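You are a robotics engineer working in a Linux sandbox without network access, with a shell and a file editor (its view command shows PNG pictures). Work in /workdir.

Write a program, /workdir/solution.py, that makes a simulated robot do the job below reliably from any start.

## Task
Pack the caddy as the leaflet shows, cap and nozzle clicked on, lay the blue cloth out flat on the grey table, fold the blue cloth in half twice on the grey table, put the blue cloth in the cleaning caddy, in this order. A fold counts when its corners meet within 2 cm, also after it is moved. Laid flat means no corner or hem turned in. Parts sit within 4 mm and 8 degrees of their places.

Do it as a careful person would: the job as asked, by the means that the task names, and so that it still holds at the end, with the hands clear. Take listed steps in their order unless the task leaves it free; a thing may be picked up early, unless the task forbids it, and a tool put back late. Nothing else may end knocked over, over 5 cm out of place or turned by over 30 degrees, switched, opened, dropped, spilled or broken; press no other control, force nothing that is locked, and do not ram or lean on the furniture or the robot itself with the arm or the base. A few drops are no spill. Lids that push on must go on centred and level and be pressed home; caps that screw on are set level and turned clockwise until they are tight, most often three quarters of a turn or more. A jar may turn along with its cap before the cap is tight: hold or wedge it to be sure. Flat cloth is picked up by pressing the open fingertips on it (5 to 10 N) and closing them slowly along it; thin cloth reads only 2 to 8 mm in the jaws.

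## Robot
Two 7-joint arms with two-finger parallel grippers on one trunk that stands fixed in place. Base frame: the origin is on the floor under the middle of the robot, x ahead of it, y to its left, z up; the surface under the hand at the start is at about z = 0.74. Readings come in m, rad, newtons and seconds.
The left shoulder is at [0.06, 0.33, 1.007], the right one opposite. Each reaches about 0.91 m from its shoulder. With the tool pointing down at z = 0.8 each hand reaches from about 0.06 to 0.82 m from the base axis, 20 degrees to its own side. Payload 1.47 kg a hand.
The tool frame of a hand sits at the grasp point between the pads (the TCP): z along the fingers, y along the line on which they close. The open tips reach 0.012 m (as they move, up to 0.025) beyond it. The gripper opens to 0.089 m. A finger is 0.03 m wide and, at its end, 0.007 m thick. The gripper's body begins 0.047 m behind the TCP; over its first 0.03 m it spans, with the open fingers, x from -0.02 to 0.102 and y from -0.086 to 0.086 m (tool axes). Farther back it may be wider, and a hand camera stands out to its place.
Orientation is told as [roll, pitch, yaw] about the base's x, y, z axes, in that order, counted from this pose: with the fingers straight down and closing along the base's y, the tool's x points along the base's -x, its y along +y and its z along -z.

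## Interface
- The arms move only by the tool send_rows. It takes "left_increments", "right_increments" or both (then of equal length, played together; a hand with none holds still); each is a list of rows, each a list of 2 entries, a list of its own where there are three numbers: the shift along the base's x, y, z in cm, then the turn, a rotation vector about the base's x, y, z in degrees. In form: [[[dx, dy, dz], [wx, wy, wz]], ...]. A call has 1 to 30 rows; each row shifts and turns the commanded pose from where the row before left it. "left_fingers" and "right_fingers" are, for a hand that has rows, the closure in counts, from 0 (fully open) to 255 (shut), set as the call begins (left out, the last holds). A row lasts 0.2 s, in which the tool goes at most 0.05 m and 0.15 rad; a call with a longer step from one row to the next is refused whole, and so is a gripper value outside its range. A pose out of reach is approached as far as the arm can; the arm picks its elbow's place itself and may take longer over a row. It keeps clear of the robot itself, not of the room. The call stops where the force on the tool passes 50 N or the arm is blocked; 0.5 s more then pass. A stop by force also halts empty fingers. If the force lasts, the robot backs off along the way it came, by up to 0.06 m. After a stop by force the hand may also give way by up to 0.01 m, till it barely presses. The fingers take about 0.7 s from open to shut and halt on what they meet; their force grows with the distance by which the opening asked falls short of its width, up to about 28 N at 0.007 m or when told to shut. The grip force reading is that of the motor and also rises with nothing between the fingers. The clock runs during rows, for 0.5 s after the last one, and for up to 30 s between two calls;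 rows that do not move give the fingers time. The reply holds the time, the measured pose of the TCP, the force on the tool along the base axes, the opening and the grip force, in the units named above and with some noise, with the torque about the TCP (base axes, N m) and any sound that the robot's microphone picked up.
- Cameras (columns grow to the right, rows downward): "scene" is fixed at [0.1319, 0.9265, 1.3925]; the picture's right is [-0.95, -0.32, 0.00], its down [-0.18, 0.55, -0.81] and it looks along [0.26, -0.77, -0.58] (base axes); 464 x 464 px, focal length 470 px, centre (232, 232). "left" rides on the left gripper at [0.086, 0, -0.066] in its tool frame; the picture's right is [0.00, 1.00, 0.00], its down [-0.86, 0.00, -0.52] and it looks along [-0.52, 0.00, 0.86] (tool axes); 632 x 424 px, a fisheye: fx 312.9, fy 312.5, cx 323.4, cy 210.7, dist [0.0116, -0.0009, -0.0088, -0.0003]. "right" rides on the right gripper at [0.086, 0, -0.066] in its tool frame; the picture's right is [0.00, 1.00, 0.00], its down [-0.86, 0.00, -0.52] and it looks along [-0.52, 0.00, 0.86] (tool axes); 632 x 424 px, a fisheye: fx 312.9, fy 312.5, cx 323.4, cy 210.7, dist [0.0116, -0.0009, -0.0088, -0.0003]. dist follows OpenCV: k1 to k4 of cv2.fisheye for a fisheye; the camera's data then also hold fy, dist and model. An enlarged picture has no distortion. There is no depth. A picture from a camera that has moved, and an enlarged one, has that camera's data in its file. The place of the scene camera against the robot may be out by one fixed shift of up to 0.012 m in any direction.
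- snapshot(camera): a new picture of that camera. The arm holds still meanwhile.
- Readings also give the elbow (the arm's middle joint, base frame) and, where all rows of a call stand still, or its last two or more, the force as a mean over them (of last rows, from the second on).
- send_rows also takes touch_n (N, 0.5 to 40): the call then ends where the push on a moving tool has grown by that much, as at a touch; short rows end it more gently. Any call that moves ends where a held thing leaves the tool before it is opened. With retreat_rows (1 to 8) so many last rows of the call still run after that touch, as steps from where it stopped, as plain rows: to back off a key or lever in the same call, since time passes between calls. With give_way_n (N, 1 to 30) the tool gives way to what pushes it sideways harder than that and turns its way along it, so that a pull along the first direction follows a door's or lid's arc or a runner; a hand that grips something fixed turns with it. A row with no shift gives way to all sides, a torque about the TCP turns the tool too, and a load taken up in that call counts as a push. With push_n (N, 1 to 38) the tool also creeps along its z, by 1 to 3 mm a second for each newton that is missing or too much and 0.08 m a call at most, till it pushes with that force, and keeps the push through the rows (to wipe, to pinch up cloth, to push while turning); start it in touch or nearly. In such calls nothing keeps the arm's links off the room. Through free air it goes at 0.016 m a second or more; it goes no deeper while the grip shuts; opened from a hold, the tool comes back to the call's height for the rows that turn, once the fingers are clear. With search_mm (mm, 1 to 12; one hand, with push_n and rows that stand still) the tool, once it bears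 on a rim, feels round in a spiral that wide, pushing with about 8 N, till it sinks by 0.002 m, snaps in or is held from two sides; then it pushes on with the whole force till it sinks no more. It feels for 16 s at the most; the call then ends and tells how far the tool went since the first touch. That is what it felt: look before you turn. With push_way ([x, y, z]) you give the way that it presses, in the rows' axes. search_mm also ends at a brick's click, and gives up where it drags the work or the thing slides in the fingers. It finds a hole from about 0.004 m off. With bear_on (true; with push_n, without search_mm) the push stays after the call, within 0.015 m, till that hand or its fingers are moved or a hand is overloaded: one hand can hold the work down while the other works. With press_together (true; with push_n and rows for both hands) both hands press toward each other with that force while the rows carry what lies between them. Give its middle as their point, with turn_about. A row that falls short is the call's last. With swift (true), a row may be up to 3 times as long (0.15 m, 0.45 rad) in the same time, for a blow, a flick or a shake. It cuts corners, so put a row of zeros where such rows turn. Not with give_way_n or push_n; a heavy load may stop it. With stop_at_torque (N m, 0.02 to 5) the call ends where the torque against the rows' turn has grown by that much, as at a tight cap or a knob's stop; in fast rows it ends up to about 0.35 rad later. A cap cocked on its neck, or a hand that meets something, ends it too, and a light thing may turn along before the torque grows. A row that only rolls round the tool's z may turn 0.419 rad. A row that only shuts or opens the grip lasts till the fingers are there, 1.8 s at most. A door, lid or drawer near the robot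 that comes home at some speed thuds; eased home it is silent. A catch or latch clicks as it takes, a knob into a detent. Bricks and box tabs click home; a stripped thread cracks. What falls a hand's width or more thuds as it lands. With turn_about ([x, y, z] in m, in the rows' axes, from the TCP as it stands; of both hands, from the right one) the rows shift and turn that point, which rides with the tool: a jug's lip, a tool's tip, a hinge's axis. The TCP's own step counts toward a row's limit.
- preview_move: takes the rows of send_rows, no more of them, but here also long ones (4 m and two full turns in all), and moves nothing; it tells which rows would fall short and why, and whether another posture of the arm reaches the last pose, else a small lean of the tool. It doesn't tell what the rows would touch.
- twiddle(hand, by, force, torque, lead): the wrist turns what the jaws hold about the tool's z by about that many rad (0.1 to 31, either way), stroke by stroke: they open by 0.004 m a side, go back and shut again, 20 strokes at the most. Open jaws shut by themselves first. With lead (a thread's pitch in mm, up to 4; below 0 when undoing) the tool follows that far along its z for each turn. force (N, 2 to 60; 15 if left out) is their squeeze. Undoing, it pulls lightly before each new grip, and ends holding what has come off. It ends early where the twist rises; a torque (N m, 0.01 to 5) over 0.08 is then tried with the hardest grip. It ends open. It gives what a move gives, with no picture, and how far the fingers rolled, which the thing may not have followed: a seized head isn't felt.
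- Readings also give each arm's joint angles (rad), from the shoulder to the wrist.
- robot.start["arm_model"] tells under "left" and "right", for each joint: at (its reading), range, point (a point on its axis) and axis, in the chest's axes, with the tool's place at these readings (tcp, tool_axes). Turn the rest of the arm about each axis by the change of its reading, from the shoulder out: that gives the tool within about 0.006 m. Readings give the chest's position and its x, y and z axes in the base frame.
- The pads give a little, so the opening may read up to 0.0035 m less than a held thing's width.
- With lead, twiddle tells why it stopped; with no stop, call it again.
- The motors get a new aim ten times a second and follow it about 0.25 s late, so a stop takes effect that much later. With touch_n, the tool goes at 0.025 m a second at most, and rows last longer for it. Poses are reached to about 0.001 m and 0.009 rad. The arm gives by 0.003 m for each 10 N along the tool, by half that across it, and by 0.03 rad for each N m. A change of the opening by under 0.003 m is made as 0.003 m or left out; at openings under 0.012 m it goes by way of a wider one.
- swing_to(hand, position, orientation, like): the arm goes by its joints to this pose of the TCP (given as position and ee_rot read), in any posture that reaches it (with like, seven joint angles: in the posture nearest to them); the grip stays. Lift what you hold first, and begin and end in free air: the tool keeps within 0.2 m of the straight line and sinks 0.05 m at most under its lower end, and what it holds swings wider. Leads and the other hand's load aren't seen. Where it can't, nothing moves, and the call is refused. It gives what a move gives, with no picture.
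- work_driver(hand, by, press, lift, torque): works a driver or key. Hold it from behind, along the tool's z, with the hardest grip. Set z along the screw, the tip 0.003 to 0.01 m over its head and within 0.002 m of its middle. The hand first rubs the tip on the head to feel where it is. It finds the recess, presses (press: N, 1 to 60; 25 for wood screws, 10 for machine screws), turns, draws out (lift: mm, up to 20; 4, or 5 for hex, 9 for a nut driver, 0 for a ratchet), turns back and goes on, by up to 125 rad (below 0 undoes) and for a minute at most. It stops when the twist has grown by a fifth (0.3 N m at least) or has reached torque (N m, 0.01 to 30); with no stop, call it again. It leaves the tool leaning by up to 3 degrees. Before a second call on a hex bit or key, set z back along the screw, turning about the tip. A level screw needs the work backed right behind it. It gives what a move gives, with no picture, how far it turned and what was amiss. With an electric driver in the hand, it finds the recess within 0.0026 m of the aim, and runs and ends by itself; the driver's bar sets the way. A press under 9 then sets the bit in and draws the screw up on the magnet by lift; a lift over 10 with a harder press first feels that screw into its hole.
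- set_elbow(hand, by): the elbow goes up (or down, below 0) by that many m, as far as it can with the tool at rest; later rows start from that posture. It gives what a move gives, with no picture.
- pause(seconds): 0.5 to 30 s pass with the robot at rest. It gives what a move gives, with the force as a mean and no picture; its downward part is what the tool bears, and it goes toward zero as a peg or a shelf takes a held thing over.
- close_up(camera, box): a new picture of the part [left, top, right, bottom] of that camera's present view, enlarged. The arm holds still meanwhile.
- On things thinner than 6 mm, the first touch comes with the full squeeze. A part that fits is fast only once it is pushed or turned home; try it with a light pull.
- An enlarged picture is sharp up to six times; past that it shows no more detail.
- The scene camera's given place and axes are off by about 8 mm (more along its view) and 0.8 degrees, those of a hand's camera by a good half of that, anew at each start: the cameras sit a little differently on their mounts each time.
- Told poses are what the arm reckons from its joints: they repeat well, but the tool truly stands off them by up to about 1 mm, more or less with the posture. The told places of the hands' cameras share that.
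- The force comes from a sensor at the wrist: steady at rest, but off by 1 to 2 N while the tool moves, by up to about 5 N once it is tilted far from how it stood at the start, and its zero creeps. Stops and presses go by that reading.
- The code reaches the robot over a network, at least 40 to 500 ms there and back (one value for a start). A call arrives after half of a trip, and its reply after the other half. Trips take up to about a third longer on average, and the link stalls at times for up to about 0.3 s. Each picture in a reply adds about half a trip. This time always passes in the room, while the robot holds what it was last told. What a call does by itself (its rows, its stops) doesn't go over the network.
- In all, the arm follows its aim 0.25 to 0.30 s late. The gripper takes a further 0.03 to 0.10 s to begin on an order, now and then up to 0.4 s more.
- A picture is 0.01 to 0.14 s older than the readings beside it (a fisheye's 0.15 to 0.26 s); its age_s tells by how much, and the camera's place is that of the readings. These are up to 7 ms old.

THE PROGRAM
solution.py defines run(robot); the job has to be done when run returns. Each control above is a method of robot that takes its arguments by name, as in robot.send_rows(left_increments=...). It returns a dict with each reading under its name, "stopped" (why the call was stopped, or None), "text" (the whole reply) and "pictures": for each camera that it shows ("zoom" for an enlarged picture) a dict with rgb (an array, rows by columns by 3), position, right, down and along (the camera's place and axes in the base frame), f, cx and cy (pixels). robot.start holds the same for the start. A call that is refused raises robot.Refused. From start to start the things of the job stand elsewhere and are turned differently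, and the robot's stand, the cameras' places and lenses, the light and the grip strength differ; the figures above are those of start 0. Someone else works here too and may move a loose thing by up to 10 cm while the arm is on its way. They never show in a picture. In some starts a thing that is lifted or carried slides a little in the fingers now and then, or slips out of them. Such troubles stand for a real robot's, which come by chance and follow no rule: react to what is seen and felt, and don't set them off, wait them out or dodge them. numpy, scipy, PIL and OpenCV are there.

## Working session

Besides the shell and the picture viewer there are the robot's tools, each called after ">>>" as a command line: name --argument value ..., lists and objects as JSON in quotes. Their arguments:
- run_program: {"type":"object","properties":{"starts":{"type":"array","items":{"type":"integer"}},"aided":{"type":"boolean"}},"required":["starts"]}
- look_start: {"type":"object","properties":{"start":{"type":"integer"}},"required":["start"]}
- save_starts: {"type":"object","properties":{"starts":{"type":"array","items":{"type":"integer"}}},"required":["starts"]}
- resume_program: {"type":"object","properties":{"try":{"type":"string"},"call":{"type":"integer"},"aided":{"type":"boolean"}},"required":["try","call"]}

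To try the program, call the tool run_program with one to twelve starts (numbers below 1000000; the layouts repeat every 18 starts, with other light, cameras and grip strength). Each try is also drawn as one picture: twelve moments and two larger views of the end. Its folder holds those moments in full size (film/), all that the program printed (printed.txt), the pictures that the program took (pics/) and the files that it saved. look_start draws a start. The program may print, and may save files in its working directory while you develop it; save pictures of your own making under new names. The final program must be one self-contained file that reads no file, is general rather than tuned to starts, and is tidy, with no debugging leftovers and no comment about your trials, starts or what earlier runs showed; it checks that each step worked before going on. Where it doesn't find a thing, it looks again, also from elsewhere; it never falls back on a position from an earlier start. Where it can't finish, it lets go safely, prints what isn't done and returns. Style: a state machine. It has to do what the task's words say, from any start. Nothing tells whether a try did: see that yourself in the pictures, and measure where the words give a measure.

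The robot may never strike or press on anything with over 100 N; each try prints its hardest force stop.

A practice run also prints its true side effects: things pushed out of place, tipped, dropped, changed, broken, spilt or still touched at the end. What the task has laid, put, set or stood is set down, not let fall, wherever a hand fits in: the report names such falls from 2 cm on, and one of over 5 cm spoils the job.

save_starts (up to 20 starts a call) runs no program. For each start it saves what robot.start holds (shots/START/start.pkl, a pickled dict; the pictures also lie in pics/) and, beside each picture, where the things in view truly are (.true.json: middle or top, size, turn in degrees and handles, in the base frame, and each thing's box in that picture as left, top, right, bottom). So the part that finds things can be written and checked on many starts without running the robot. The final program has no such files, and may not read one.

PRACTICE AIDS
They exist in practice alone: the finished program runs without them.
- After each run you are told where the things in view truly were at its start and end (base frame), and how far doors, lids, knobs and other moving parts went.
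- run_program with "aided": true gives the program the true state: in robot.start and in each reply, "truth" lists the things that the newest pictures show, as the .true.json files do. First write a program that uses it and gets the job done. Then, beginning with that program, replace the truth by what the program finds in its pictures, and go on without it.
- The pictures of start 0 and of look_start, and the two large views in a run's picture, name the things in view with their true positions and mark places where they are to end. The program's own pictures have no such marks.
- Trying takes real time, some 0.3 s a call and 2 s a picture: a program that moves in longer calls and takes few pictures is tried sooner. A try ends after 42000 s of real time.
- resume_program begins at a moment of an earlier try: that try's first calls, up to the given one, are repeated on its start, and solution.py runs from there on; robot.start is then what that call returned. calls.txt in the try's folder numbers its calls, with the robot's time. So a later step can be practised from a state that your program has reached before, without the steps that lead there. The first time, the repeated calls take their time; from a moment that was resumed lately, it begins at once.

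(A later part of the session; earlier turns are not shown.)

```bash
cd /workdir && cat src/f_cloth.py
```

```text
# ---------------------------------------------------------------- the cloth

CLOTH_SIDE, CLOTH_LEVEL, INSET = 0.35, TABLE + 0.002, 0.018


@dataclass
class Pinch:
    """A place on a hem: the hem's direction from there to the other hand's place, its outward normal, and how much it
    looks like a hem that lies flat. The hand's camera points to the other hand at a corner, elsewhere away from it."""
    point: np.ndarray
    along: np.ndarray
    out: np.ndarray
    score: float
    at_corner: bool

    def pose(self, gap=0.04, outside=0.005):
        """Fingers astride the hem, the outer one on the table, and a little way in from a corner."""
        p = self.point + INSET * self.at_corner * self.along - (gap / 2 - outside) * self.out
        return at_height(p, LOW), tool_axes(azimuth_of(self.along if self.at_corner else -self.along))


@dataclass
class Corner:
    """A corner of the cloth's outline: the two edges that leave it, clockwise and counter-clockwise round the cloth,
    and how much it looks like a corner of the hem that lies flat."""
    point: np.ndarray
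    edges: np.ndarray
    score: float = 1.0

    @property
    def outward(self):
        return -unit(self.edges.sum(0))

    def pinch(self, direction):
        """The place beside the corner on that one of its edges which runs most nearly that way."""
        along = self.edges[(self.edges @ direction).argmax()]
        out = np.cross(along, UP) * np.sign(np.cross(along, UP) @ self.outward)
        return Pinch(self.point, along, out, self.score, True)


def fit_line(points):
    """A point on the best line through the points, and its direction from the first to the last."""
    middle = points.mean(0)
    along = np.linalg.svd(points - middle, full_matrices=False)[2][0]
    return middle, along if along @ (points[-1] - points[0]) > 0 else -along


def meeting_point(first, second):
    (a, along_a), (b, along_b) = first, second
    return a + along_a * np.cross(b - a, along_b)[2] / (np.cross(along_a, along_b)[2] or 1e-9)


class Outline:
    """The cloth's outline in a picture, laid on the table: counter-clockwise, a point to the millimetre."""

    def __init__(self, view, level=CLOTH_LEVEL):
        self.view = view
        blue = cv2.morphologyEx(np.uint8(view.coloured("blue") & ~view.fingers), cv2.MORPH_OPEN, np.ones((3, 3)))
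        contours = cv2.findContours(blue, cv2.RETR_EXTERNAL, cv2.CHAIN_APPROX_NONE)[0]
        pixels = max(contours, key=cv2.contourArea, default=np.zeros((1, 1, 2), int))[:, 0]
        unseen = cv2.dilate(np.uint8(np.pad(view.fingers, 1, constant_values=True)), np.ones((9, 9)))[1:-1, 1:-1]
        points = np.c_[view.on_level(gaussian_filter1d(np.float64(pixels), 1.5, axis=0, mode="wrap"), level),
                       unseen[pixels[:, 1], pixels[:, 0]]]
        area = cv2.contourArea(np.float32(points[:, :2]), oriented=True)
        points = np.r_[points, points[:1]][::1 if area > 0 else -1]
        walked = np.r_[0, np.cumsum(np.minimum(np.linalg.norm(np.diff(points[:, :2], axis=0), axis=1), 0.01))]
        millimetres = np.arange(0, walked[-1] + 1e-9, 0.001)
        points = np.column_stack([np.interp(millimetres, walked, column) for column in points.T])
        self.points, self.seen, self.area = points[:, :3], points[:, 3] < 0.5, abs(area)

    def stretch(self, start, first, last):
        """The points from so many millimetres along the outline to so many, either way."""
        steps = (start + np.arange(first, last, np.sign(last - first))) % len(self.points)
        return self.points[steps][self.seen[steps]]

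    def unevenness(self, points):
        """How much the cloth's shade varies over those points; creases and ridges make it vary."""
        shade = self.view.sample(self.view.rgb[..., 2], points)
        shade = shade[shade > 0]
        return shade.std() / shade.mean() if len(shade) else 1.0

    def hem_at(self, index, spin):
        """The place at that point for a hand that comes along the outline counter-clockwise (1) or clockwise (-1)."""
        points = self.stretch(index, -25 * spin, 40 * spin)
        if len(points) < 45:
            return None
        middle, ahead = fit_line(points)
        out = spin * np.cross(ahead, UP)
        point = middle + (self.points[index % len(self.points)] - middle) @ ahead * ahead
        offsets = np.array(list(product(np.linspace(-0.02, 0.02, 6), np.linspace(-0.04, -0.004, 6))))
        score = 1 - np.abs((points - middle) @ out).max() / 0.005 - 4 * self.unevenness(point + offsets @ [ahead, out])
        return Pinch(point, -ahead, out, score, False)

    def corner_at(self, index, near=4, far=22):
        sides = [self.stretch(index, way * near, way * far) for way in (-1, 1)]
        if min(len(side) for side in sides) < 0.4 * (far - near):
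            return None
        lines = [fit_line(side) for side in sides]
        point, edges = meeting_point(*lines), np.array([along for _, along in lines])
        runs = []
        for way, along in zip((-1, 1), edges):
            away = self.stretch(index, way * near, way * 120) - point
            astray = np.abs(np.cross(away, along)[:, 2]) > 0.0012 + 0.08 * (away @ along)
            runs.append(away[np.r_[astray, True].argmax() - 1] @ along * ~astray[0])
        blunt = np.linalg.norm(self.points[index] - point) - 2 * self.view.grain(point)
        shares = np.array(list(product(np.linspace(0.004, 0.03, 6), repeat=2)))
        uneven = self.unevenness(point + shares[shares.sum(1) < 0.045] @ edges)
        score = (1 - abs(angle(*edges) - np.pi / 2) / 0.6 - max(blunt, 0) / 0.004 - 4 * uneven
                 - np.clip(1 - np.array(runs) / 0.045, 0, 1).sum())
        return Corner(point, edges, score)

    @cached_property
    def corners(self):
        """The places where the outline turns by about a right angle, the best first."""
        before, after = (unit(way * (np.roll(self.points, -9 * way, 0) - self.points)) for way in (-1, 1))
        turning = np.arctan2(np.cross(before, after)[:, 2], (before * after).sum(1)) * self.seen
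        peaks = np.flatnonzero((turning > 0.75) & (turning == maximum_filter1d(turning, 21, mode="wrap")))
        found = [self.corner_at(index) for index in peaks]
        return sorted((corner for corner in found if corner and corner.score > -2), key=lambda corner: -corner.score)

    def index_of(self, point):
        return int(np.linalg.norm(self.points - point, axis=1).argmin())

    def hollow(self, start, length):
        """How deep the deepest bay is in a stretch of the outline; a free hem has none."""
        points = np.float32(self.stretch(start, 0, length)[::5, :2])
        hull = cv2.convexHull(points)
        return max((cv2.pointPolygonTest(hull, (float(x), float(y)), True) for x, y in points), default=1.0)

    def corner_near(self, point, outward, within):
        """The best corner near that point which faces about that way."""
        near = [corner for corner in self.corners
                if np.linalg.norm((corner.point - point)[:2]) < within and angle(corner.outward, outward) < 0.7]
        return max(near, key=lambda corner: corner.score - 25 * np.linalg.norm((corner.point - point)[:2]),
                   default=None)

    def pinch_near(self, expected, within):
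        """The same kind of place to pinch as the expected one, near it and turned about the same way."""
        if expected.at_corner:
            corner = (self.corner_near(expected.point, expected.out - expected.along, within)
                      or self.square_corner(Corner(expected.point, np.array([expected.along, -expected.out])), 0.015))
            return corner and corner.pinch(expected.along)
        seen = self.hem_at(self.index_of(expected.point), int(np.sign(np.cross(expected.along, expected.out)[2])))
        fits = seen and np.linalg.norm(seen.point - expected.point) < within and angle(seen.out, expected.out) < 0.5
        return seen if fits else None

    def square_corner(self, expected, within):
        """Where two straight sides would meet near the expected corner, whether or not its tip is curled."""
        near = np.linalg.norm(self.points - expected.point, axis=1) < within + 0.03
        tip = int(np.where(near, self.points @ expected.outward, -9).argmax())
        corner = self.corner_at(tip, 20, 60) if near.any() else None
        fits = corner and np.linalg.norm(corner.point - expected.point) < within and abs(np.dot(*corner.edges)) < 0.3
        return corner if fits else None

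    def distance_to(self, point):
        return np.linalg.norm(self.points - point, axis=1).min()

    def has_ear(self):
        """Whether a corner lies turned back on top: its raised hems draw thin dark lines well inside the four sides."""
        u, v = (np.linspace(0, 1, 180)[:, None] * side for side in self.quad.points[[1, 3]] - self.quad.points[0])
        points = self.quad.points[0] + u[:, None] + v + 0.004 * UP
        shade = np.log(np.fmax(self.view.sample(cv2.GaussianBlur(self.view.rgb[..., 2], (0, 0), 1.5), points), 0.02))
        lines = cv2.morphologyEx(shade, cv2.MORPH_BLACKHAT, cv2.getStructuringElement(cv2.MORPH_ELLIPSE, (11, 11)))
        return (lines[30:-30, 30:-30] > 0.1).sum() > 280

    @cached_property
    def quad(self):
        """The outline taken as four straight sides, if it is all in view."""
        if self.area < 0.01 or self.seen.mean() < 0.9:
            return None
        box = cv2.boxPoints(cv2.minAreaRect(np.float32(self.points[:, :2])))
        ends = np.sort([(self.points[:, :2] @ way).argmax() for way in box - box.mean(0)])
        lengths = (np.roll(ends, -1) - ends) % len(self.points)
        sides = [self.stretch(end, 3, max(length - 3, 4)) for end, length in zip(ends, lengths)]
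        if min(len(side) for side in sides) < 60:
            return None
        lines = [fit_line(side[len(side) // 8:-len(side) // 8]) for side in sides]
        points = np.array([meeting_point(lines[i - 1], lines[i]) for i in range(4)])
        dents = [np.cross(along, side - middle)[:, 2].max() for side, (middle, along) in zip(sides, lines)]
        return Quad(points, self.points[ends], np.array(dents))


@dataclass
class Quad:
    """Four sides, counter-clockwise: where they meet, the outline's tips there, and how far each is dented."""
    points: np.ndarray
    tips: np.ndarray
    dents: np.ndarray

    @property
    def centre(self):
        return self.points.mean(0)

    @property
    def lengths(self):
        return np.linalg.norm(np.roll(self.points, -1, 0) - self.points, axis=1)

    def corner(self, direction):
        """The corner that lies most nearly that way from the middle."""
        i = int((unit(self.points - self.centre) @ direction).argmax())
        return Corner(self.points[i], unit(self.points[[i - 1, (i + 1) % 4]] - self.points[i]))

    def normal(self, direction):
        """The outward normal of the side that faces most nearly that way."""
        normals = unit(np.cross(np.roll(self.points, -1, 0) - self.points, UP))
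        return normals[(normals @ direction).argmax()]

    def pinches(self, out):
        """The hands' places at the two ends of the side with that normal."""
        line = np.cross(out, UP)
        return {hand: self.corner(out + side * line).pinch(-side * line) for hand, side in SIDE.items()}

    def skew(self, out):
        """How far the side with that normal is shifted against the opposite one, towards the left hand's end."""
        left, right = (pinch.point for pinch in self.pinches(out).values())
        far_right, far_left = (pinch.point for pinch in self.pinches(-out).values())
        return (left + right - far_left - far_right) @ unit(far_left - far_right) / 2

    def measures(self, long, short, within):
        """Whether the sides are straight and of those lengths."""
        expected = np.array([long, short] * 2)
        off = min(np.abs(self.lengths - sides).max() for sides in (expected, expected[::-1]))
        return off < within and self.dents.max() < 0.6 * within

    def is_flat(self, within):
        """A hem that is turned in shortens two sides; a corner that is turned in leaves a dent."""
        full_sized = self.lengths.min() > CLOTH_SIDE - within and self.lengths.max() < CLOTH_SIDE + 0.02
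        return full_sized and self.dents.max() < within


# ---------------------------------------------------------------- how to handle the cloth

HANG, LOW = 1.12, TABLE + 0.0275
LAYING = [(-0.2335, HANG), (-0.2335, 1.1), (-0.18, 1.076), (-0.135, 1.058), (-0.1, 1.038), (0.0915, 0.82),
          (0.1315, 0.804)]
BRUSHING = [(0.1, HANG + 0.005), (0.1, 1.096), (0.07, 1.078), (0.0, 1.066), (-0.1, 1.05), (-0.16, 1.04), (-0.2, 1.09)]
HALVING = [(0.065, HANG + 0.005), (0.062, 1.096), (0.035, 1.078), (-0.04, 1.066), (-0.075, 1.052), (-0.11, 1.03),
           (-0.2, 0.915), (-0.16, 0.885), (-0.12, 0.845)]
TRAILING = [(-0.1, 1.15), (-0.1, 1.1), (-0.05, 1.03), (0.12, 0.84), (0.16, 0.804)]
TAKE_FROM_SIDE, TAKE_APART, OVERHANG = 0.014, 0.127, 0.019
DOUBLE_PLEAT = {"left": (0.0062, 0.016), "right": (0.0045, 0.011)}
STOWING = [(-0.141, 1.15), (-0.141, 1.04), (-0.141, 0.99), (-0.111, 0.965), (-0.061, 0.93), (0.055, 0.818),
           (0.083, 0.794)]


@dataclass
class Hem:
    """A hem stretched between the hands: a point that its middle passes over, the direction to the left hand,
    its outward normal, half the distance between the hands, and the hands that hold it short of a corner."""
    middle: np.ndarray
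    line: np.ndarray
    out: np.ndarray
    half: float = 0.157
    short_hands: tuple = ()

    def poses(self, along, z):
        """Both hands' poses at that distance outward and that height; they lean forward where the reach is long."""
        poses = {}
        for hand, side in SIDE.items():
            p = at_height(self.middle + side * self.half * self.line + along * self.out, z)
            reaching = np.clip(2.5 * (np.hypot(p[0], p[1] - 0.33 * side) - 0.6) + z - HANG, 0, 0.4)
            camera = side * self.line * (1 if hand in self.short_hands else -1)
            poses[hand] = p, turn([0, -reaching, 0]) @ tool_axes(azimuth_of(camera))
        return poses

    def routes(self, stations):
        return {hand: [self.poses(*station)[hand] for station in stations] for hand in HANDS}

    def border(self, first, last):
        """Points over the ground that the cloth covers between two stations."""
        points = box_points((first, last), (-self.half - 0.018, self.half + 0.018), (0, 0), 0.02)
        return self.middle + points @ [self.out, self.line, UP]


def hands_apart(poses):
    """The least distance between the two hands while they pinch."""
    left, right = (p + hand_shape(0.0, 0.05)[1] @ R.T for p, R in poses.values())
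    return np.linalg.norm(left[:, None] - right, axis=-1).min()


def holding_poses(pinches):
    """The hands' poses once both have pinched; and the hand, if the places are so close that one is needed,
    that goes first and draws its corner back to make room."""
    poses, first = {hand: pinches[hand].pose() for hand in HANDS}, "right" if pinches["right"].at_corner else "left"
    if hands_apart(poses) > 0.04:
        return poses, None
    p, R = poses[first]
    return poses | {first: (p - 0.04 * pinches[first].along + 0.03 * UP, R)}, first


def wheeling(starts, ends):
    """Routes that take both hands from one pair of poses to another, wheeling round the point between them."""
    middles = [(poses["left"][0] + poses["right"][0]) / 2 for poses in (starts, ends)]
    spans = [(poses["left"][0] - poses["right"][0]) / 2 for poses in (starts, ends)]
    swing = (azimuth_of(spans[1]) - azimuth_of(spans[0]) + np.pi) % (2 * np.pi) - np.pi
    routes = {hand: [] for hand in HANDS}
    for share, (hand, side) in product(np.linspace(0, 1, 7)[1:], SIDE.items()):
        half = np.interp(share, (0, 1), np.linalg.norm(spans, axis=1)) * heading(azimuth_of(spans[0]) + share * swing)
        R = turn(share * rotvec(ends[hand][1] @ starts[hand][1].T)) @ starts[hand][1]
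        routes[hand].append((middles[0] + share * (middles[1] - middles[0]) + side * half, R))
    return routes


def hoisting(poses, hem):
    """Routes from the table up to where the cloth hangs before it is laid out."""
    lifted = {hand: (p + 0.05 * UP, R) for hand, (p, R) in poses.items()}
    return {hand: [lifted[hand]] + route for hand, route in wheeling(lifted, hem.poses(*LAYING[0])).items()}


def peeling(poses, centre, strip):
    """Routes that peel the flat cloth off the table by a hem, and bring it to where it hangs before the first fold."""
    span = poses["left"][0] - poses["right"][0]
    line, half = unit(at_height(span, 0)), np.linalg.norm(span) / 2
    lifted = Hem(centre, line, np.cross(UP, line), half)
    to_middle_line = -centre[1] * lifted.out[1]
    rising = lifted.routes([(0.07, 1.0), (max(to_middle_line, 0.04), HANG + 0.01)])
    hanging = replace(strip, half=half).poses(*HALVING[0])
    turning = wheeling({hand: route[-1] for hand, route in rising.items()}, hanging)
    return {hand: [(p + 0.03 * UP, R)] + rising[hand] + turning[hand] for hand, (p, R) in poses.items()}


def by_tip(tip, R, gap, side):
    """The tool's place when the end of the pad on that side is at the tip."""
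    return tip - tip_length(gap) * R[:, 2] - gap / 2 * R[:, 1] * np.sign(R[:, 1] @ side)


def side_by_side(corner, end, open_side):
    """For each hand, its place on the end of a strip and its camera's direction, away from the other hand."""
    first = "left" if open_side[1] > 0 else "right"
    return {first: (corner - TAKE_FROM_SIDE * open_side, open_side),
            other(first): (corner - (TAKE_FROM_SIDE + TAKE_APART) * open_side, -open_side)}


def under_edge(x, y, z, lean=30, gap=0.08):
    """The right hand's pose, leaning over the table's edge by so many degrees, with its lower pad's end there."""
    R = turn([0, -np.radians(lean), 0]) @ tool_axes(-np.pi / 2)
    return by_tip(np.array([x, y, z]), R, gap, -heading(0)), R


class ClothPlanner:
    """Chooses where on the table the cloth is handled, and from which side."""

    def __init__(self, body, room):
        self.arms, self.room = body.arms, room
        heights = room.heights(with_cloth=False)
        self.obstacles = Obstacles(heights)
        bare = np.uint8((heights < TABLE + 0.004) & (GRID[..., 0] < FAR_EDGE - 0.05))
        inside, outside = (cv2.distanceTransform(mask, cv2.DIST_L2, 5) for mask in (bare, 1 - bare))
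        self.free = CELL * (inside - outside)

    def has_room(self, p, R, gap):
        """For each pose, whether the hand keeps clear of what stands on the table."""
        fingers, rest = hand_shape(0.0, gap)
        return ((self.obstacles.clearance(p + 0.004 * UP, R, fingers, 0.0025) > 0)
                & (self.obstacles.clearance(p, R, rest, 0.008) > 0))

    def free_run(self, p, R, shifts):
        """How many of those shifts, from the first on, a hand that is open to pinch can make."""
        return int(np.r_[self.has_room(p + shifts, np.array([R] * len(shifts)), 0.04), False].argmin())

    def ease(self, options, gap=0.05, apart=0.0):
        """For each option, a route for each hand in it: the joints' slack, less where a hand comes too near something
        or the arms too near each other; below zero it can't be done."""
        eases, spines = [], []
        for hand in options[0]:
            p, R = (np.array(column) for column in zip(*(pose for option in options for pose in option[hand])))
            q = self.arms[hand].postures(p, R)
            slack = np.minimum(self.arms[hand].slack(q), 0.3)
            ease = np.where(self.has_room(p, R, gap), slack, -0.5).reshape(len(options), -1)
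            wraps = (np.abs(np.diff(q[:, 6].reshape(ease.shape), axis=1)) > np.pi).any(1)
            eases.append(np.where(wraps, -0.5, ease.min(1)))
            spines.append(self.arms[hand].spine(q))
        if len(spines) == 2:
            distances = np.linalg.norm(spines[0][:, :, None] - spines[1][:, None], axis=-1)
            eases.append(8 * (distances.reshape(len(options), -1).min(1) - apart))
        return np.min(eases, axis=0)

    def room_for(self, points):
        return float(look_up(self.free, points).min())

    def flat_place(self, way):
        """Where to lay the cloth, away from the robot (1) or towards it (-1), and how much room it has there."""
        hems = [Hem(np.array([x, y, TABLE]), heading(yaw + np.pi / 2), way * heading(yaw)) for x, y, yaw in
                product(np.arange(0.43, 0.545, 0.01), np.arange(-0.13, 0.17, 0.005), np.radians(range(-24, 25, 6)))]
        rooms = np.array([self.room_for(hem.border(-0.19, 0.18)) for hem in hems])
        merits = np.minimum(rooms, 0.035) - [0.08 * abs(hem.middle[0] - 0.46) + 0.03 * abs(hem.middle[1])
                                             + 0.015 * abs(hem.line[0]) for hem in hems]
        best = np.argsort(-merits)[:60]
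        eases = self.ease([hems[i].routes(LAYING[::2] + [(0.185, 0.804)]) for i in best])
        i = best[np.argmax(merits[best] + 0.04 * eases - (eases < 0.03))]
        return hems[i], rooms[i]

    def strip_place(self):
        """Where the open side of the once folded cloth is to lie, so that the hands can then work side by side on it
        and push it to where the right hand can reach under the table's edge."""
        hems = []
        turns = np.radians(range(66, 85, 3))
        for x, y, turned in product(np.arange(0.41, 0.48, 0.015), np.arange(-0.09, 0.15, 0.015), turns):
            out = -heading(turned)
            hems.append(Hem(np.array([x, y, TABLE]) + CLOTH_SIDE / 4 * out, heading(turned + np.pi / 2), out))
        exits = np.array([hem.middle + (NEAR_EDGE - hem.middle[0]) / hem.line[0] * hem.line for hem in hems])
        rooms = np.array([self.room_for(np.r_[hem.border(-0.2, 0.05), np.linspace(point, point - 0.19 * hem.out, 10)])
                          for hem, point in zip(hems, exits)])
        merits = 8 * np.minimum(rooms, 0.03) - 5 * np.maximum(-0.04 - exits[:, 1], 0)
        best = np.argsort(-merits, kind="stable")[:max((merits > 0.12).sum(), 30)]
        hems = [hems[i] for i in best]
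        halving = self.ease([hem.routes(HALVING[:1] + HALVING[4::2] + [(0.01, 0.81)]) for hem in hems], apart=0.15)
        quartering = self.ease([{hand: [(at_height(place + along * hem.line, z), tool_axes(azimuth_of(camera)))
                                        for along, z in ((-0.18, LOW), (0, 0.89), (0.19, LOW + 0.01))]
                                 for hand, (place, camera) in side_by_side(hem.middle, hem.line, hem.out).items()}
                                for hem in hems])
        return hems[np.argmax(np.minimum(halving, quartering) + merits[best])]

    def side_to_lift(self, quad, strip):
        """The normal of the hem for the first fold. A cloth is never quite square: the hem should be one whose skew
        leaves the lower layer standing out at the strip's far end, where the second fold takes both layers."""
        near, right, left = (quad.normal(heading(azimuth)) for azimuth in (np.pi, -np.pi / 2, np.pi / 2))
        if quad.skew(near) > -0.002:
            return near
        options = []
        for out in (right, left):
            poses = {hand: pinch.pose() for hand, pinch in quad.pinches(out).items()}
            options.append({hand: [poses[hand]] + route for hand, route in peeling(poses, quad.centre, strip).items()})
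        return (near, right, left)[np.argmax([0.02, *np.minimum(self.ease(options, 0.04, 0.11), 0.09)])]

    def stowing(self):
        """The right hand's poses that draw the cloth, hanging by its open corner, along a diagonal of the caddy's tray,
        and the way that it goes. The cloth lands the same way up as it lay, or its layers would slide apart."""
        caddy, options = self.room.slabs[CADDY], []
        tray = caddy.place(CADDY.pockets[0].mean(0))
        for tilt, across in product(np.radians([33, 22, 10]), (1, -1)):
            way = unit(caddy.place([across, -1, 0]) - caddy.centre)
            start, aside = tray - (0.044 - 0.066 * tilt) * np.cross(UP, way), 0.027 * unit(tray - caddy.centre)
            R = tool_axes(azimuth_of(way) + np.pi / 2, tilt)
            route = [(at_height(start + along * way + aside * (along < 0), z), R) for along, z in STOWING]
            options.append((route, way))
        eases = self.ease([{"right": route} for route, _ in options], 0.03)
        return options[int(np.argmax(np.minimum(eases, 0.15)))]
```

```bash
cd /workdir && cat t/ed.py; cat t/f6.py; cat t/sp2.py; cat exp/c1.py; cat exp/de.py; cat src/dev2.py; cat mkp.sh mkf.sh; cat src/i_run.py
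```

```text
def sub(f,a,b,n=1):
    s=open(f).read(); assert s.count(a)>=1,(f,a); open(f,'w').write(s.replace(a,b) if n==0 else s.replace(a,b,n))
def func(f,name,new):
    """replace a def (method or function) by new text"""
    import re
    s=open(f).read(); m=re.search(r'^( *)def %s\('%name,s,re.M); assert m,(f,name); ind=len(m.group(1)); lines=s[m.start():].split('\n'); k=1
    while k<len(lines) and (not lines[k].strip() or len(lines[k])-len(lines[k].lstrip())>ind): k+=1
    while not lines[k-1].strip(): k-=1
    open(f,'w').write(s[:m.start()]+new.strip('\n')+'\n'+'\n'.join(lines[k:]))
A,B,C,D,E,F,G,H=['/workdir/src/'+n+'.py' for n in('a_base','b_sight','c_parts','d_room','e_plan','f_cloth','g_pack','h_fold')]
import re,glob,sys,numpy as np,pickle
np.set_printoptions(linewidth=220,suppress=True,precision=1)
rows=[]
for f in sorted(glob.glob('/workdir/runs/0[5-9]*/log.txt')):
    if int(f.split('/')[3][:3])<int(sys.argv[1]): continue
    L=open(f).read()
    try: calls={c[0]:c for c in pickle.load(open(f[:-7]+'calls.pkl','rb'))}
    except Exception: continue
    for m in re.finditer(r'^#(\d+) [^\n]*CLOSE_SECOND_FOLD gaps (\S+) (\S+)(?:.|\n)*?^#(\d+) [^\n]* ([A-Z_]+) gaps',L,re.M):
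        a,b=int(m.group(1)),int(m.group(4))
        def C(n):
            t=[t for t in calls[n][3].get('truth',[]) if t['name']=='blue cloth']; return np.array(t[0]['own_corners'])*1000 if t else None
        def P(n,h='right'):
            while h+'_position' not in calls[n][3]: n-=1
            return np.array(calls[n][3][h+'_position'])*1000
        ns=[n for n in range(a-6,b+1) if calls[n][1]=='send_rows']
        if any(C(n) is None for n in ns) or b-a!=5: continue
        C0=C(a-5); held=np.argsort(np.linalg.norm(C0[:,:2]-P(a)[:2],axis=1))[:2]; low=[i for i in range(4) if i not in held]
        u=C0[low].mean(0)-C0[held].mean(0); u[2]=0; u/=np.linalg.norm(u); v=np.array([-u[1],u[0],0]); v*=-np.sign(v[1])
        F=np.array([u,v]); o=C0[low].mean(0)
        out=[]
        for n in (a-5,a,a+1,a+3,a+4,a+5):
            h,l=C(n)[held].mean(0),C(n)[low].mean(0); out.append([*(F@(l-o)),*(F@(h-P(n))),*(F@(h-l))])
        out=np.array(out); rows.append(out)
        if len(sys.argv)>2 and np.abs(out[-1,4:]).max()<40: print(f.split('/')[3].replace('_start',' '),m.group(2),m.group(3),'| low v',*np.int32(out[1:,1].round()),'| low u',*np.int32(out[1:,0].round()),'| held-tcp v',*np.int32(out[:4,3].round()),'| rel v',*np.int32(out[2:,5].round()),'u',*np.int32(out[3:,4].round()))
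X=np.array(rows); X=X[np.abs(X[:,-1,4:]).max(1)<40]; print(len(X)); print(X.mean(0)); print(X.std(0)); np.save('/workdir/t/f6.npy',X)
# offsets of the four corners in the cloth's own frame (u: towards the hems of fold 2 = -forward ; v: open side), by stage
import re,glob,sys,numpy as np,ast
np.set_printoptions(linewidth=200,suppress=True,precision=1)
rows=[]
for f in sorted(glob.glob('/workdir/runs/0[5-9]*/log.txt')):
    if int(f.split('/')[3][:3])<int(sys.argv[1]): continue
    L=open(f).read(); g=lambda s:(re.findall(r'%s gaps[^\n]*SPREAD xy (\d+) 3d (\d+) (\[\[.*?\]\])'%s,L) or [None])[-1]
    S=[g(s) for s in('PUSH_TO_EDGE','TAKE_FOLDED','HOIST_FOLDED','CHECK_STOWED')]
    st=re.findall(r'strip .*? turn (\d+)',L); way=re.findall(r'stow way (-?\d+)',L); pl=re.findall(r'CLOSE_SECOND_FOLD gaps (\S+) (\S+)',L)
    if not(S[0] and S[1] and S[3] and st and way): continue
    t=np.radians(float(st[-1])); v=-np.array([np.cos(t),np.sin(t)]); u=np.array([v[1],-v[0]]); u*=-np.sign(u[0])
    w=np.radians(float(way[-1])); d=np.array([np.cos(w),np.sin(w)]); c=(u+v)/2**.5; a=w-np.arctan2(c[1],c[0]); Rz=np.array([[np.cos(a),-np.sin(a)],[np.sin(a),np.cos(a)]])
    C=[np.array(ast.literal_eval(s[2]),float) for s in (S[0],S[1],S[3])]; o=np.argsort(C[0][:,2]+C[1][:,2]+.01*np.arange(4))
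    def fr(C,R=np.eye(2)): D=C[o]-C[o[0]]; return np.c_[D[:,:2]@(R@u),D[:,:2]@(R@v),D[:,2]][1:]
    X=[fr(C[0]),fr(C[1]),fr(C[2],Rz)]; rows.append(X)
    if len(sys.argv)>2: print(f.split('/')[3].replace('_start',' '),'/'.join(pl[-1]),*['|'+' '.join('%d,%d,%d'%tuple(np.round(r)) for r in x) for x in X],'|',S[3][0],S[3][1])
X=np.array(rows); print(len(X))
for i,n in enumerate(('fold','edge','end')): print(n,'mean',X[:,i].mean(0).ravel(),'sd',X[:,i].std(0).ravel())
for a,b in ((0,1),(1,2)): D=X[:,b]-X[:,a]; print('delta',a,b,'mean',D.mean(0).ravel(),'sd',D.std(0).ravel())
def ti(v): return np.round(1000*np.asarray(v)).astype(int)
def CT():
    t=truth('blue cloth'); return (np.array(t['own_corners']),t) if t else (None,None)
def cloth_line():
    C,t=CT()
    if C is None: return ''
    d=lambda i,j:np.linalg.norm(C[i]-C[j]); sp=max(d(i,j) for i in range(4) for j in range(4))
    s='open %.2f top %d '%(t['lies_open'],1000*(t['top_z']-.74))
    if sp<.1: m=at_height(C.mean(0),C[:,2].min()); return s+'SPREAD xy %d 3d %d %s at %s'%(1000*max(np.linalg.norm((p-q)[:2]) for p in C for q in C),1000*sp,ti(C-m).tolist(),ti(m))
    for a,b,c,e in((0,3,1,2),(0,1,3,2)):
        if d(a,b)+d(c,e)<.15: return s+'MISS %d %d %s %s'%(1000*d(a,b),1000*d(c,e),ti(C[b]-C[a]),ti(C[e]-C[c]))
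    return s+'C %s'%ti(C-[0,0,.74]).tolist()
def cerr(c):
    C,t=CT()
    if c is None: return 'None'
    if C is None: return '?'
    e=np.linalg.norm((C-c.point)[:,:2],axis=1); return ('C%d%s'%(e.argmin(),ti(c.point-C[e.argmin()])[:2]) if e.min()<.025 else '--')+' s%.2f'%c.score
def _quad(s,o,*a): q=s.quad; say('      quad',None if q is None else 'len %s dents %s tips %s %s'%(ti(q.lengths),ti(q.dents),ti(np.linalg.norm(q.tips-q.points,axis=1)),[cerr(Corner(p,0,0))[:-6] for p in q.points]),'#%d'%_N[0])
wrap(Folder,'look_at_folded',_quad)
wrap(Folder,'holds_cloth',lambda s,r,hs:say('      holds',[(h[0],round(1000*s.body.gap(h),1),round(float(s.body.at(h)[2]),4)) for h in hs]))
wrap(ClothPlanner,'strip_place',lambda s,r,*a:say('      strip',r.middle-.087*r.out,'turn %d'%np.degrees(azimuth_of(-r.out))))
wrap(ClothPlanner,'stowing',lambda s,r,*a:say('      stow way %d own %s cam %d ease %.2f'%(np.degrees(azimuth_of(r[1])),np.sign(s.room.slabs[CADDY].own(s.room.slabs[CADDY].centre+r[1]))[:2],np.degrees(azimuth_of(r[0][0][1][:,0])),s.ease([{'right':r[0]}],.04)[0])))
CLOTHLIM=[4,260]
def drive2(job,state,stop=None):
    try:
        while state and state.__name__!=stop:
            b=job.body; n=state.__name__
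            if n=='after_packing': job.t0=b.reading['time_s']
            if hasattr(job,'t0'):
                say('#%d t=%.0f real=%.0f %s'%(_N[0],b.reading['time_s'],time.time()-_T0,n.upper()),'gaps %.1f %.1f apart %d'%(1000*b.gap('left'),1000*b.gap('right'),1000*np.linalg.norm(b.at('left')-b.at('right'))),cloth_line())
                if b.reading['time_s']-job.t0>CLOTHLIM[1] or job.attempts['find two corners of the cloth']>CLOTHLIM[0]: raise GiveUp('dev limit')
            else:
                h=job.trip.hand if job.trip else 'left'
                say('#%d t=%.1f real=%.0f %s %s | %s %s gap %.1f'%(_N[0],b.reading['time_s'],time.time()-_T0,n.upper(),getattr(job.part,'name',''),h[0],b.at(h),1000*b.gap(h)))
                if b.reading['time_s']>LIMIT[0] or sum(job.attempts.values())>LIMIT[1] or any(v>LIMIT[2] for k,v in job.attempts.items() if k.startswith('find')):
                    say('GIVEUP dev limit',dict(job.attempts)); print('RIGID LIMIT',job.part.name)
                    if job.held is not None: raise GiveUp('holding')
                    state=job.after_packing; continue
            try: state=state()
            except GiveUp as e:
                if hasattr(job,'t0'): raise
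                say('GIVEUP',e); print('GIVEUP',e); state=job.after_packing
    except GiveUp as e: say('GIVEUP',e); print('GIVEUP',e)
    finally: pickle.dump(_VIEWS,open('views.pkl','wb'))
    print(len(job.room.packed),'packed',job.steps_done,'done t=%.0f'%job.body.reading['time_s'],cloth_line()[:60])
class ClothOnly(Folder):
    def next_part(self): return self.after_packing
wrap(Outline,'square_corner',lambda s,r,*a:say('      square',cerr(r),'blunt %d'%(1000*s.distance_to(r.point)) if r else '',cloth_line()[14:],'#%d'%_N[0]))
wrap(Worker,'confirm_slab',lambda s,r,sl,*a:hasattr(s,'t0') and say('      confirm',r,'%.2f'%s.room.slabs[sl].score,s.room.slabs[sl].centre,(truth('cleaning caddy') or {}).get('centre')))
def rep(j,tag): say('      REP',tag,'gap %.1f z %.3f'%(1000*j.body.gap('right'),j.body.at('right')[2]),cloth_line())
wrap(Folder,'see_pinch',lambda s,r,h,*a:say('      pinch',h,cerr(r),'#%d'%_N[0]))
def _ch(s,r,pl,o):
    al=sorted([*s.whole_hems(o),*s.part_hems(o)],key=lambda h:-h[0])
    say('      choose',r.__name__,[(h[0],cerr(p),'' if p.at_corner else 'P') for h,p in s.pinches.items()],*(['out %d'%np.degrees(azimuth_of(s.hem.out)),ti(s.hem.middle)[:2]] if s.hem else []),'#%d'%_N[0],'top',*['%.2f/%d %s %s;'%(m,w,cerr(p['left'])[:2],cerr(p['right'])[:2]) for m,w,p,_ in al[:3]])
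wrap(Folder,'choose_hem',_ch)
wrap(Folder,'see_overhang',lambda s,r,e:say('      overhang',None if r is None else ti(r)[:2],'expected',ti(e)[:2],'tip',ti(s.body.at('right')-under_edge(.194,0,.7205)[0]),'C',ti(CT()[0]).tolist() if CT()[0] is not None else '','#%d'%_N[0]))
wrap(ClothPlanner,'side_to_lift',lambda s,r,q,*a:say('      lift side %d skew %d'%(np.degrees(azimuth_of(r)),1000*q.skew(r))))
wrap(Outline,'has_ear',lambda s,r:say('      ear',r))
class Ear(ClothOnly):
    def close_second_fold(self):
        if self.attempts["fold the cloth again"]==1:
            self.let_end_go(self.flap[1]); self.attempts["fold the cloth again"]=3; return self.check_first_fold
        return super().close_second_fold()
    def unfold(self): raise GiveUp('unfold')
    def push_to_edge(self): return None
def experiment(robot):
    CLOTHLIM[:]=[4,300]
    j=Ear(robot); drive2(j,j.look_round)

# ---- dev wrappers
TN={SPRAY:'screen spray',BLOWER:'air blower',CAP:'spray cap',NOZZLE:'blower nozzle',BRUSH:'keyboard brush'}
def mm(v): return np.round(1000*np.asarray(v),1)
def err(p):
    t=truth(TN[p.part]) if p is not None else None
    if p is None: return 'None'
    return '%s s%.2f %s t%.1f'%(p.part.name,p.score,p.centre,np.degrees(p.tilt))+(' ERR%s T%d'%(mm(p.centre-t['centre']),t['tilt']) if t else '')
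_VIEWS=[]
def wrap(cls,name,after):
    f=getattr(cls,name)
    def g(self,*a,**k):
        r=f(self,*a,**k); after(self,r,*a,**k); return r
    g.__name__=name; setattr(cls,name,g)
def hold(h): return 'az%d ln%d c%.2f o%d'%(np.degrees(azimuth_of(np.cross(UP,h.R[:,1])))%360,np.degrees(np.arctan2(h.R[2,0],-h.R[2,2])),h.cost,1000*h.opening)
def trip(t): return 'NO PLAN' if t is None else '%s g%d/%d %.2f: %s > %s'%(t.hand,np.degrees(t.grip.slant),1000*t.grip.height,t.cost,hold(t.pick),hold(t.place))+(' FINAL' if t.final else ' @%.2f,%.2f'%tuple(t.target.centre[:2]))
wrap(Packer,'plan',lambda s,r:say('      plan',trip(r)))
wrap(Packer,'see_part',lambda s,r,*a:say('      see',err(r)))
_sh=Packer.see_held
def _see_held(s,v):
    n=s.in_hand(); r=_sh(s,v); say('      held nominal',err(n),'| fit',err(r),'d_tool',mm((r.centre-n.centre)@v.tool[1]),'dang %.1f'%np.degrees(angle(r.axis,n.axis))); return r
Packer.see_held=_see_held
wrap(Packer,'press',lambda s,r,h,f,*a,**k:say('      press',f,k,'z %.4f'%s.body.at(h)[2],'F',s.body.force(h),'gap %.1f'%(1000*s.body.gap(h)),s.clicked,(truth(TN[s.part]) or {}).get('centre')))
wrap(Worker,'change_posture',lambda s,r,h,*a:say('      change_posture',h,s.body.at(h),s.body.joints(h)))
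def _seat(s,r,v):
    t=truth('cleaning caddy'); l=s.room.slabs[CADDY]; line='      seat %s caddy s%.2f'%(r,l.score)
    if t and s.part in HOLES: line+=' hole ERR%s'%mm(l.place([*HOLES[s.part][:2],0])-Laid(CADDY,at_height(t['centre'],.769),np.radians(t['yaw'])).place([*HOLES[s.part][:2],0]))
    if s.part in BASES: line+=' base '+err(s.room.parts[BASES[s.part][0]])
    say(line)
wrap(Packer,'see_seat',_seat)
wrap(Packer,'feel_down',lambda s,r,h,*a:say('      down %.1f'%(1000*r),'F',s.body.force(h)))
wrap(Packer,'is_seated',lambda s,r,p:say('      seated',r,err(p),'off',mm(p.centre-seat_of(p.part,s.room).centre)) if np.linalg.norm(p.centre-seat_of(p.part,s.room).centre)<.05 else None)
wrap(Worker,'see_slab',lambda s,r,slab,v,*a:say('      slab',slab.colour,r,*([s.room.slabs[slab].centre,round(np.degrees(s.room.slabs[slab].yaw)),'%.2f'%s.room.slabs[slab].score] if r else [])))
wrap(Worker,'see_parts',lambda s,r,v:say('      parts',' | '.join(err(p) for k,p in s.room.parts.items() if k not in s.room.packed)))
wrap(Cameras,'calibrate',lambda s,r,h:say('      calib',h,mm(s.mounts[h][:3]),np.degrees(s.mounts[h][3:]).round(2),s.greys[h]))
def _travel(s,r,goals,*a,**k):
    for h,(p,R) in goals.items():
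        if not r: say('      NOT ARRIVED',h,mm(s.body.at(h)-p),'q',s.body.joints(h),'want',s.body.arms[h].posture(p,R))
wrap(Worker,'travel',_travel)
def _look(s,v,h,*a,**k): _VIEWS.append((_N[0],h,v.tool,v.gap,s.mounts[h],s.greys[h],_LAST[0].get('truth')))
wrap(Cameras,'look',_look)
LIMIT=[700,110,9]
def drive(job,state):
    try:
        while state:
            h=job.trip.hand if getattr(job,'trip',None) else 'left'; b=job.body
            say('#%d t=%.1f real=%.0f %s %s | %s %s gap %.1f'%(_N[0],b.reading['time_s'],time.time()-_T0,state.__name__.upper(),getattr(job.part,'name',''),h[0],b.at(h),1000*b.gap(h)))
            if b.reading['time_s']>LIMIT[0] or sum(job.attempts.values())>LIMIT[1] or any(v>LIMIT[2] for k,v in job.attempts.items() if k.startswith('find')): raise GiveUp('dev limit %s'%dict(job.attempts))
            state=state()
    except GiveUp as e: say('GIVEUP',e); print('GIVEUP',e)
    finally: pickle.dump(_VIEWS,open('views.pkl','wb'))
#!/bin/bash
cd /workdir; cat src/a_base.py src/b_*.py src/c_parts.py src/d_room.py src/e_*.py src/f_*.py src/g_*.py src/h_*.py src/i_run.py src/dev.py src/dev2.py "$@" 2>/dev/null > solution.py; python3 -m py_compile solution.py
#!/bin/bash
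cd /workdir; cat src/a_base.py src/b_sight.py src/c_parts.py src/d_room.py src/e_plan.py src/f_cloth.py src/g_pack.py src/h_fold.py src/i_run.py > solution.py; python3 -m py_compile solution.py


def run(robot):
    job = Folder(robot)
    state = job.look_round
    try:
        while state is not None:
            state = state()
    except (GiveUp, robot.Refused) as reason:
        job.let_everything_go()
        print(f"Stopped: {reason}. Not done: {'; '.join(STEPS[job.steps_done:])}.")
```

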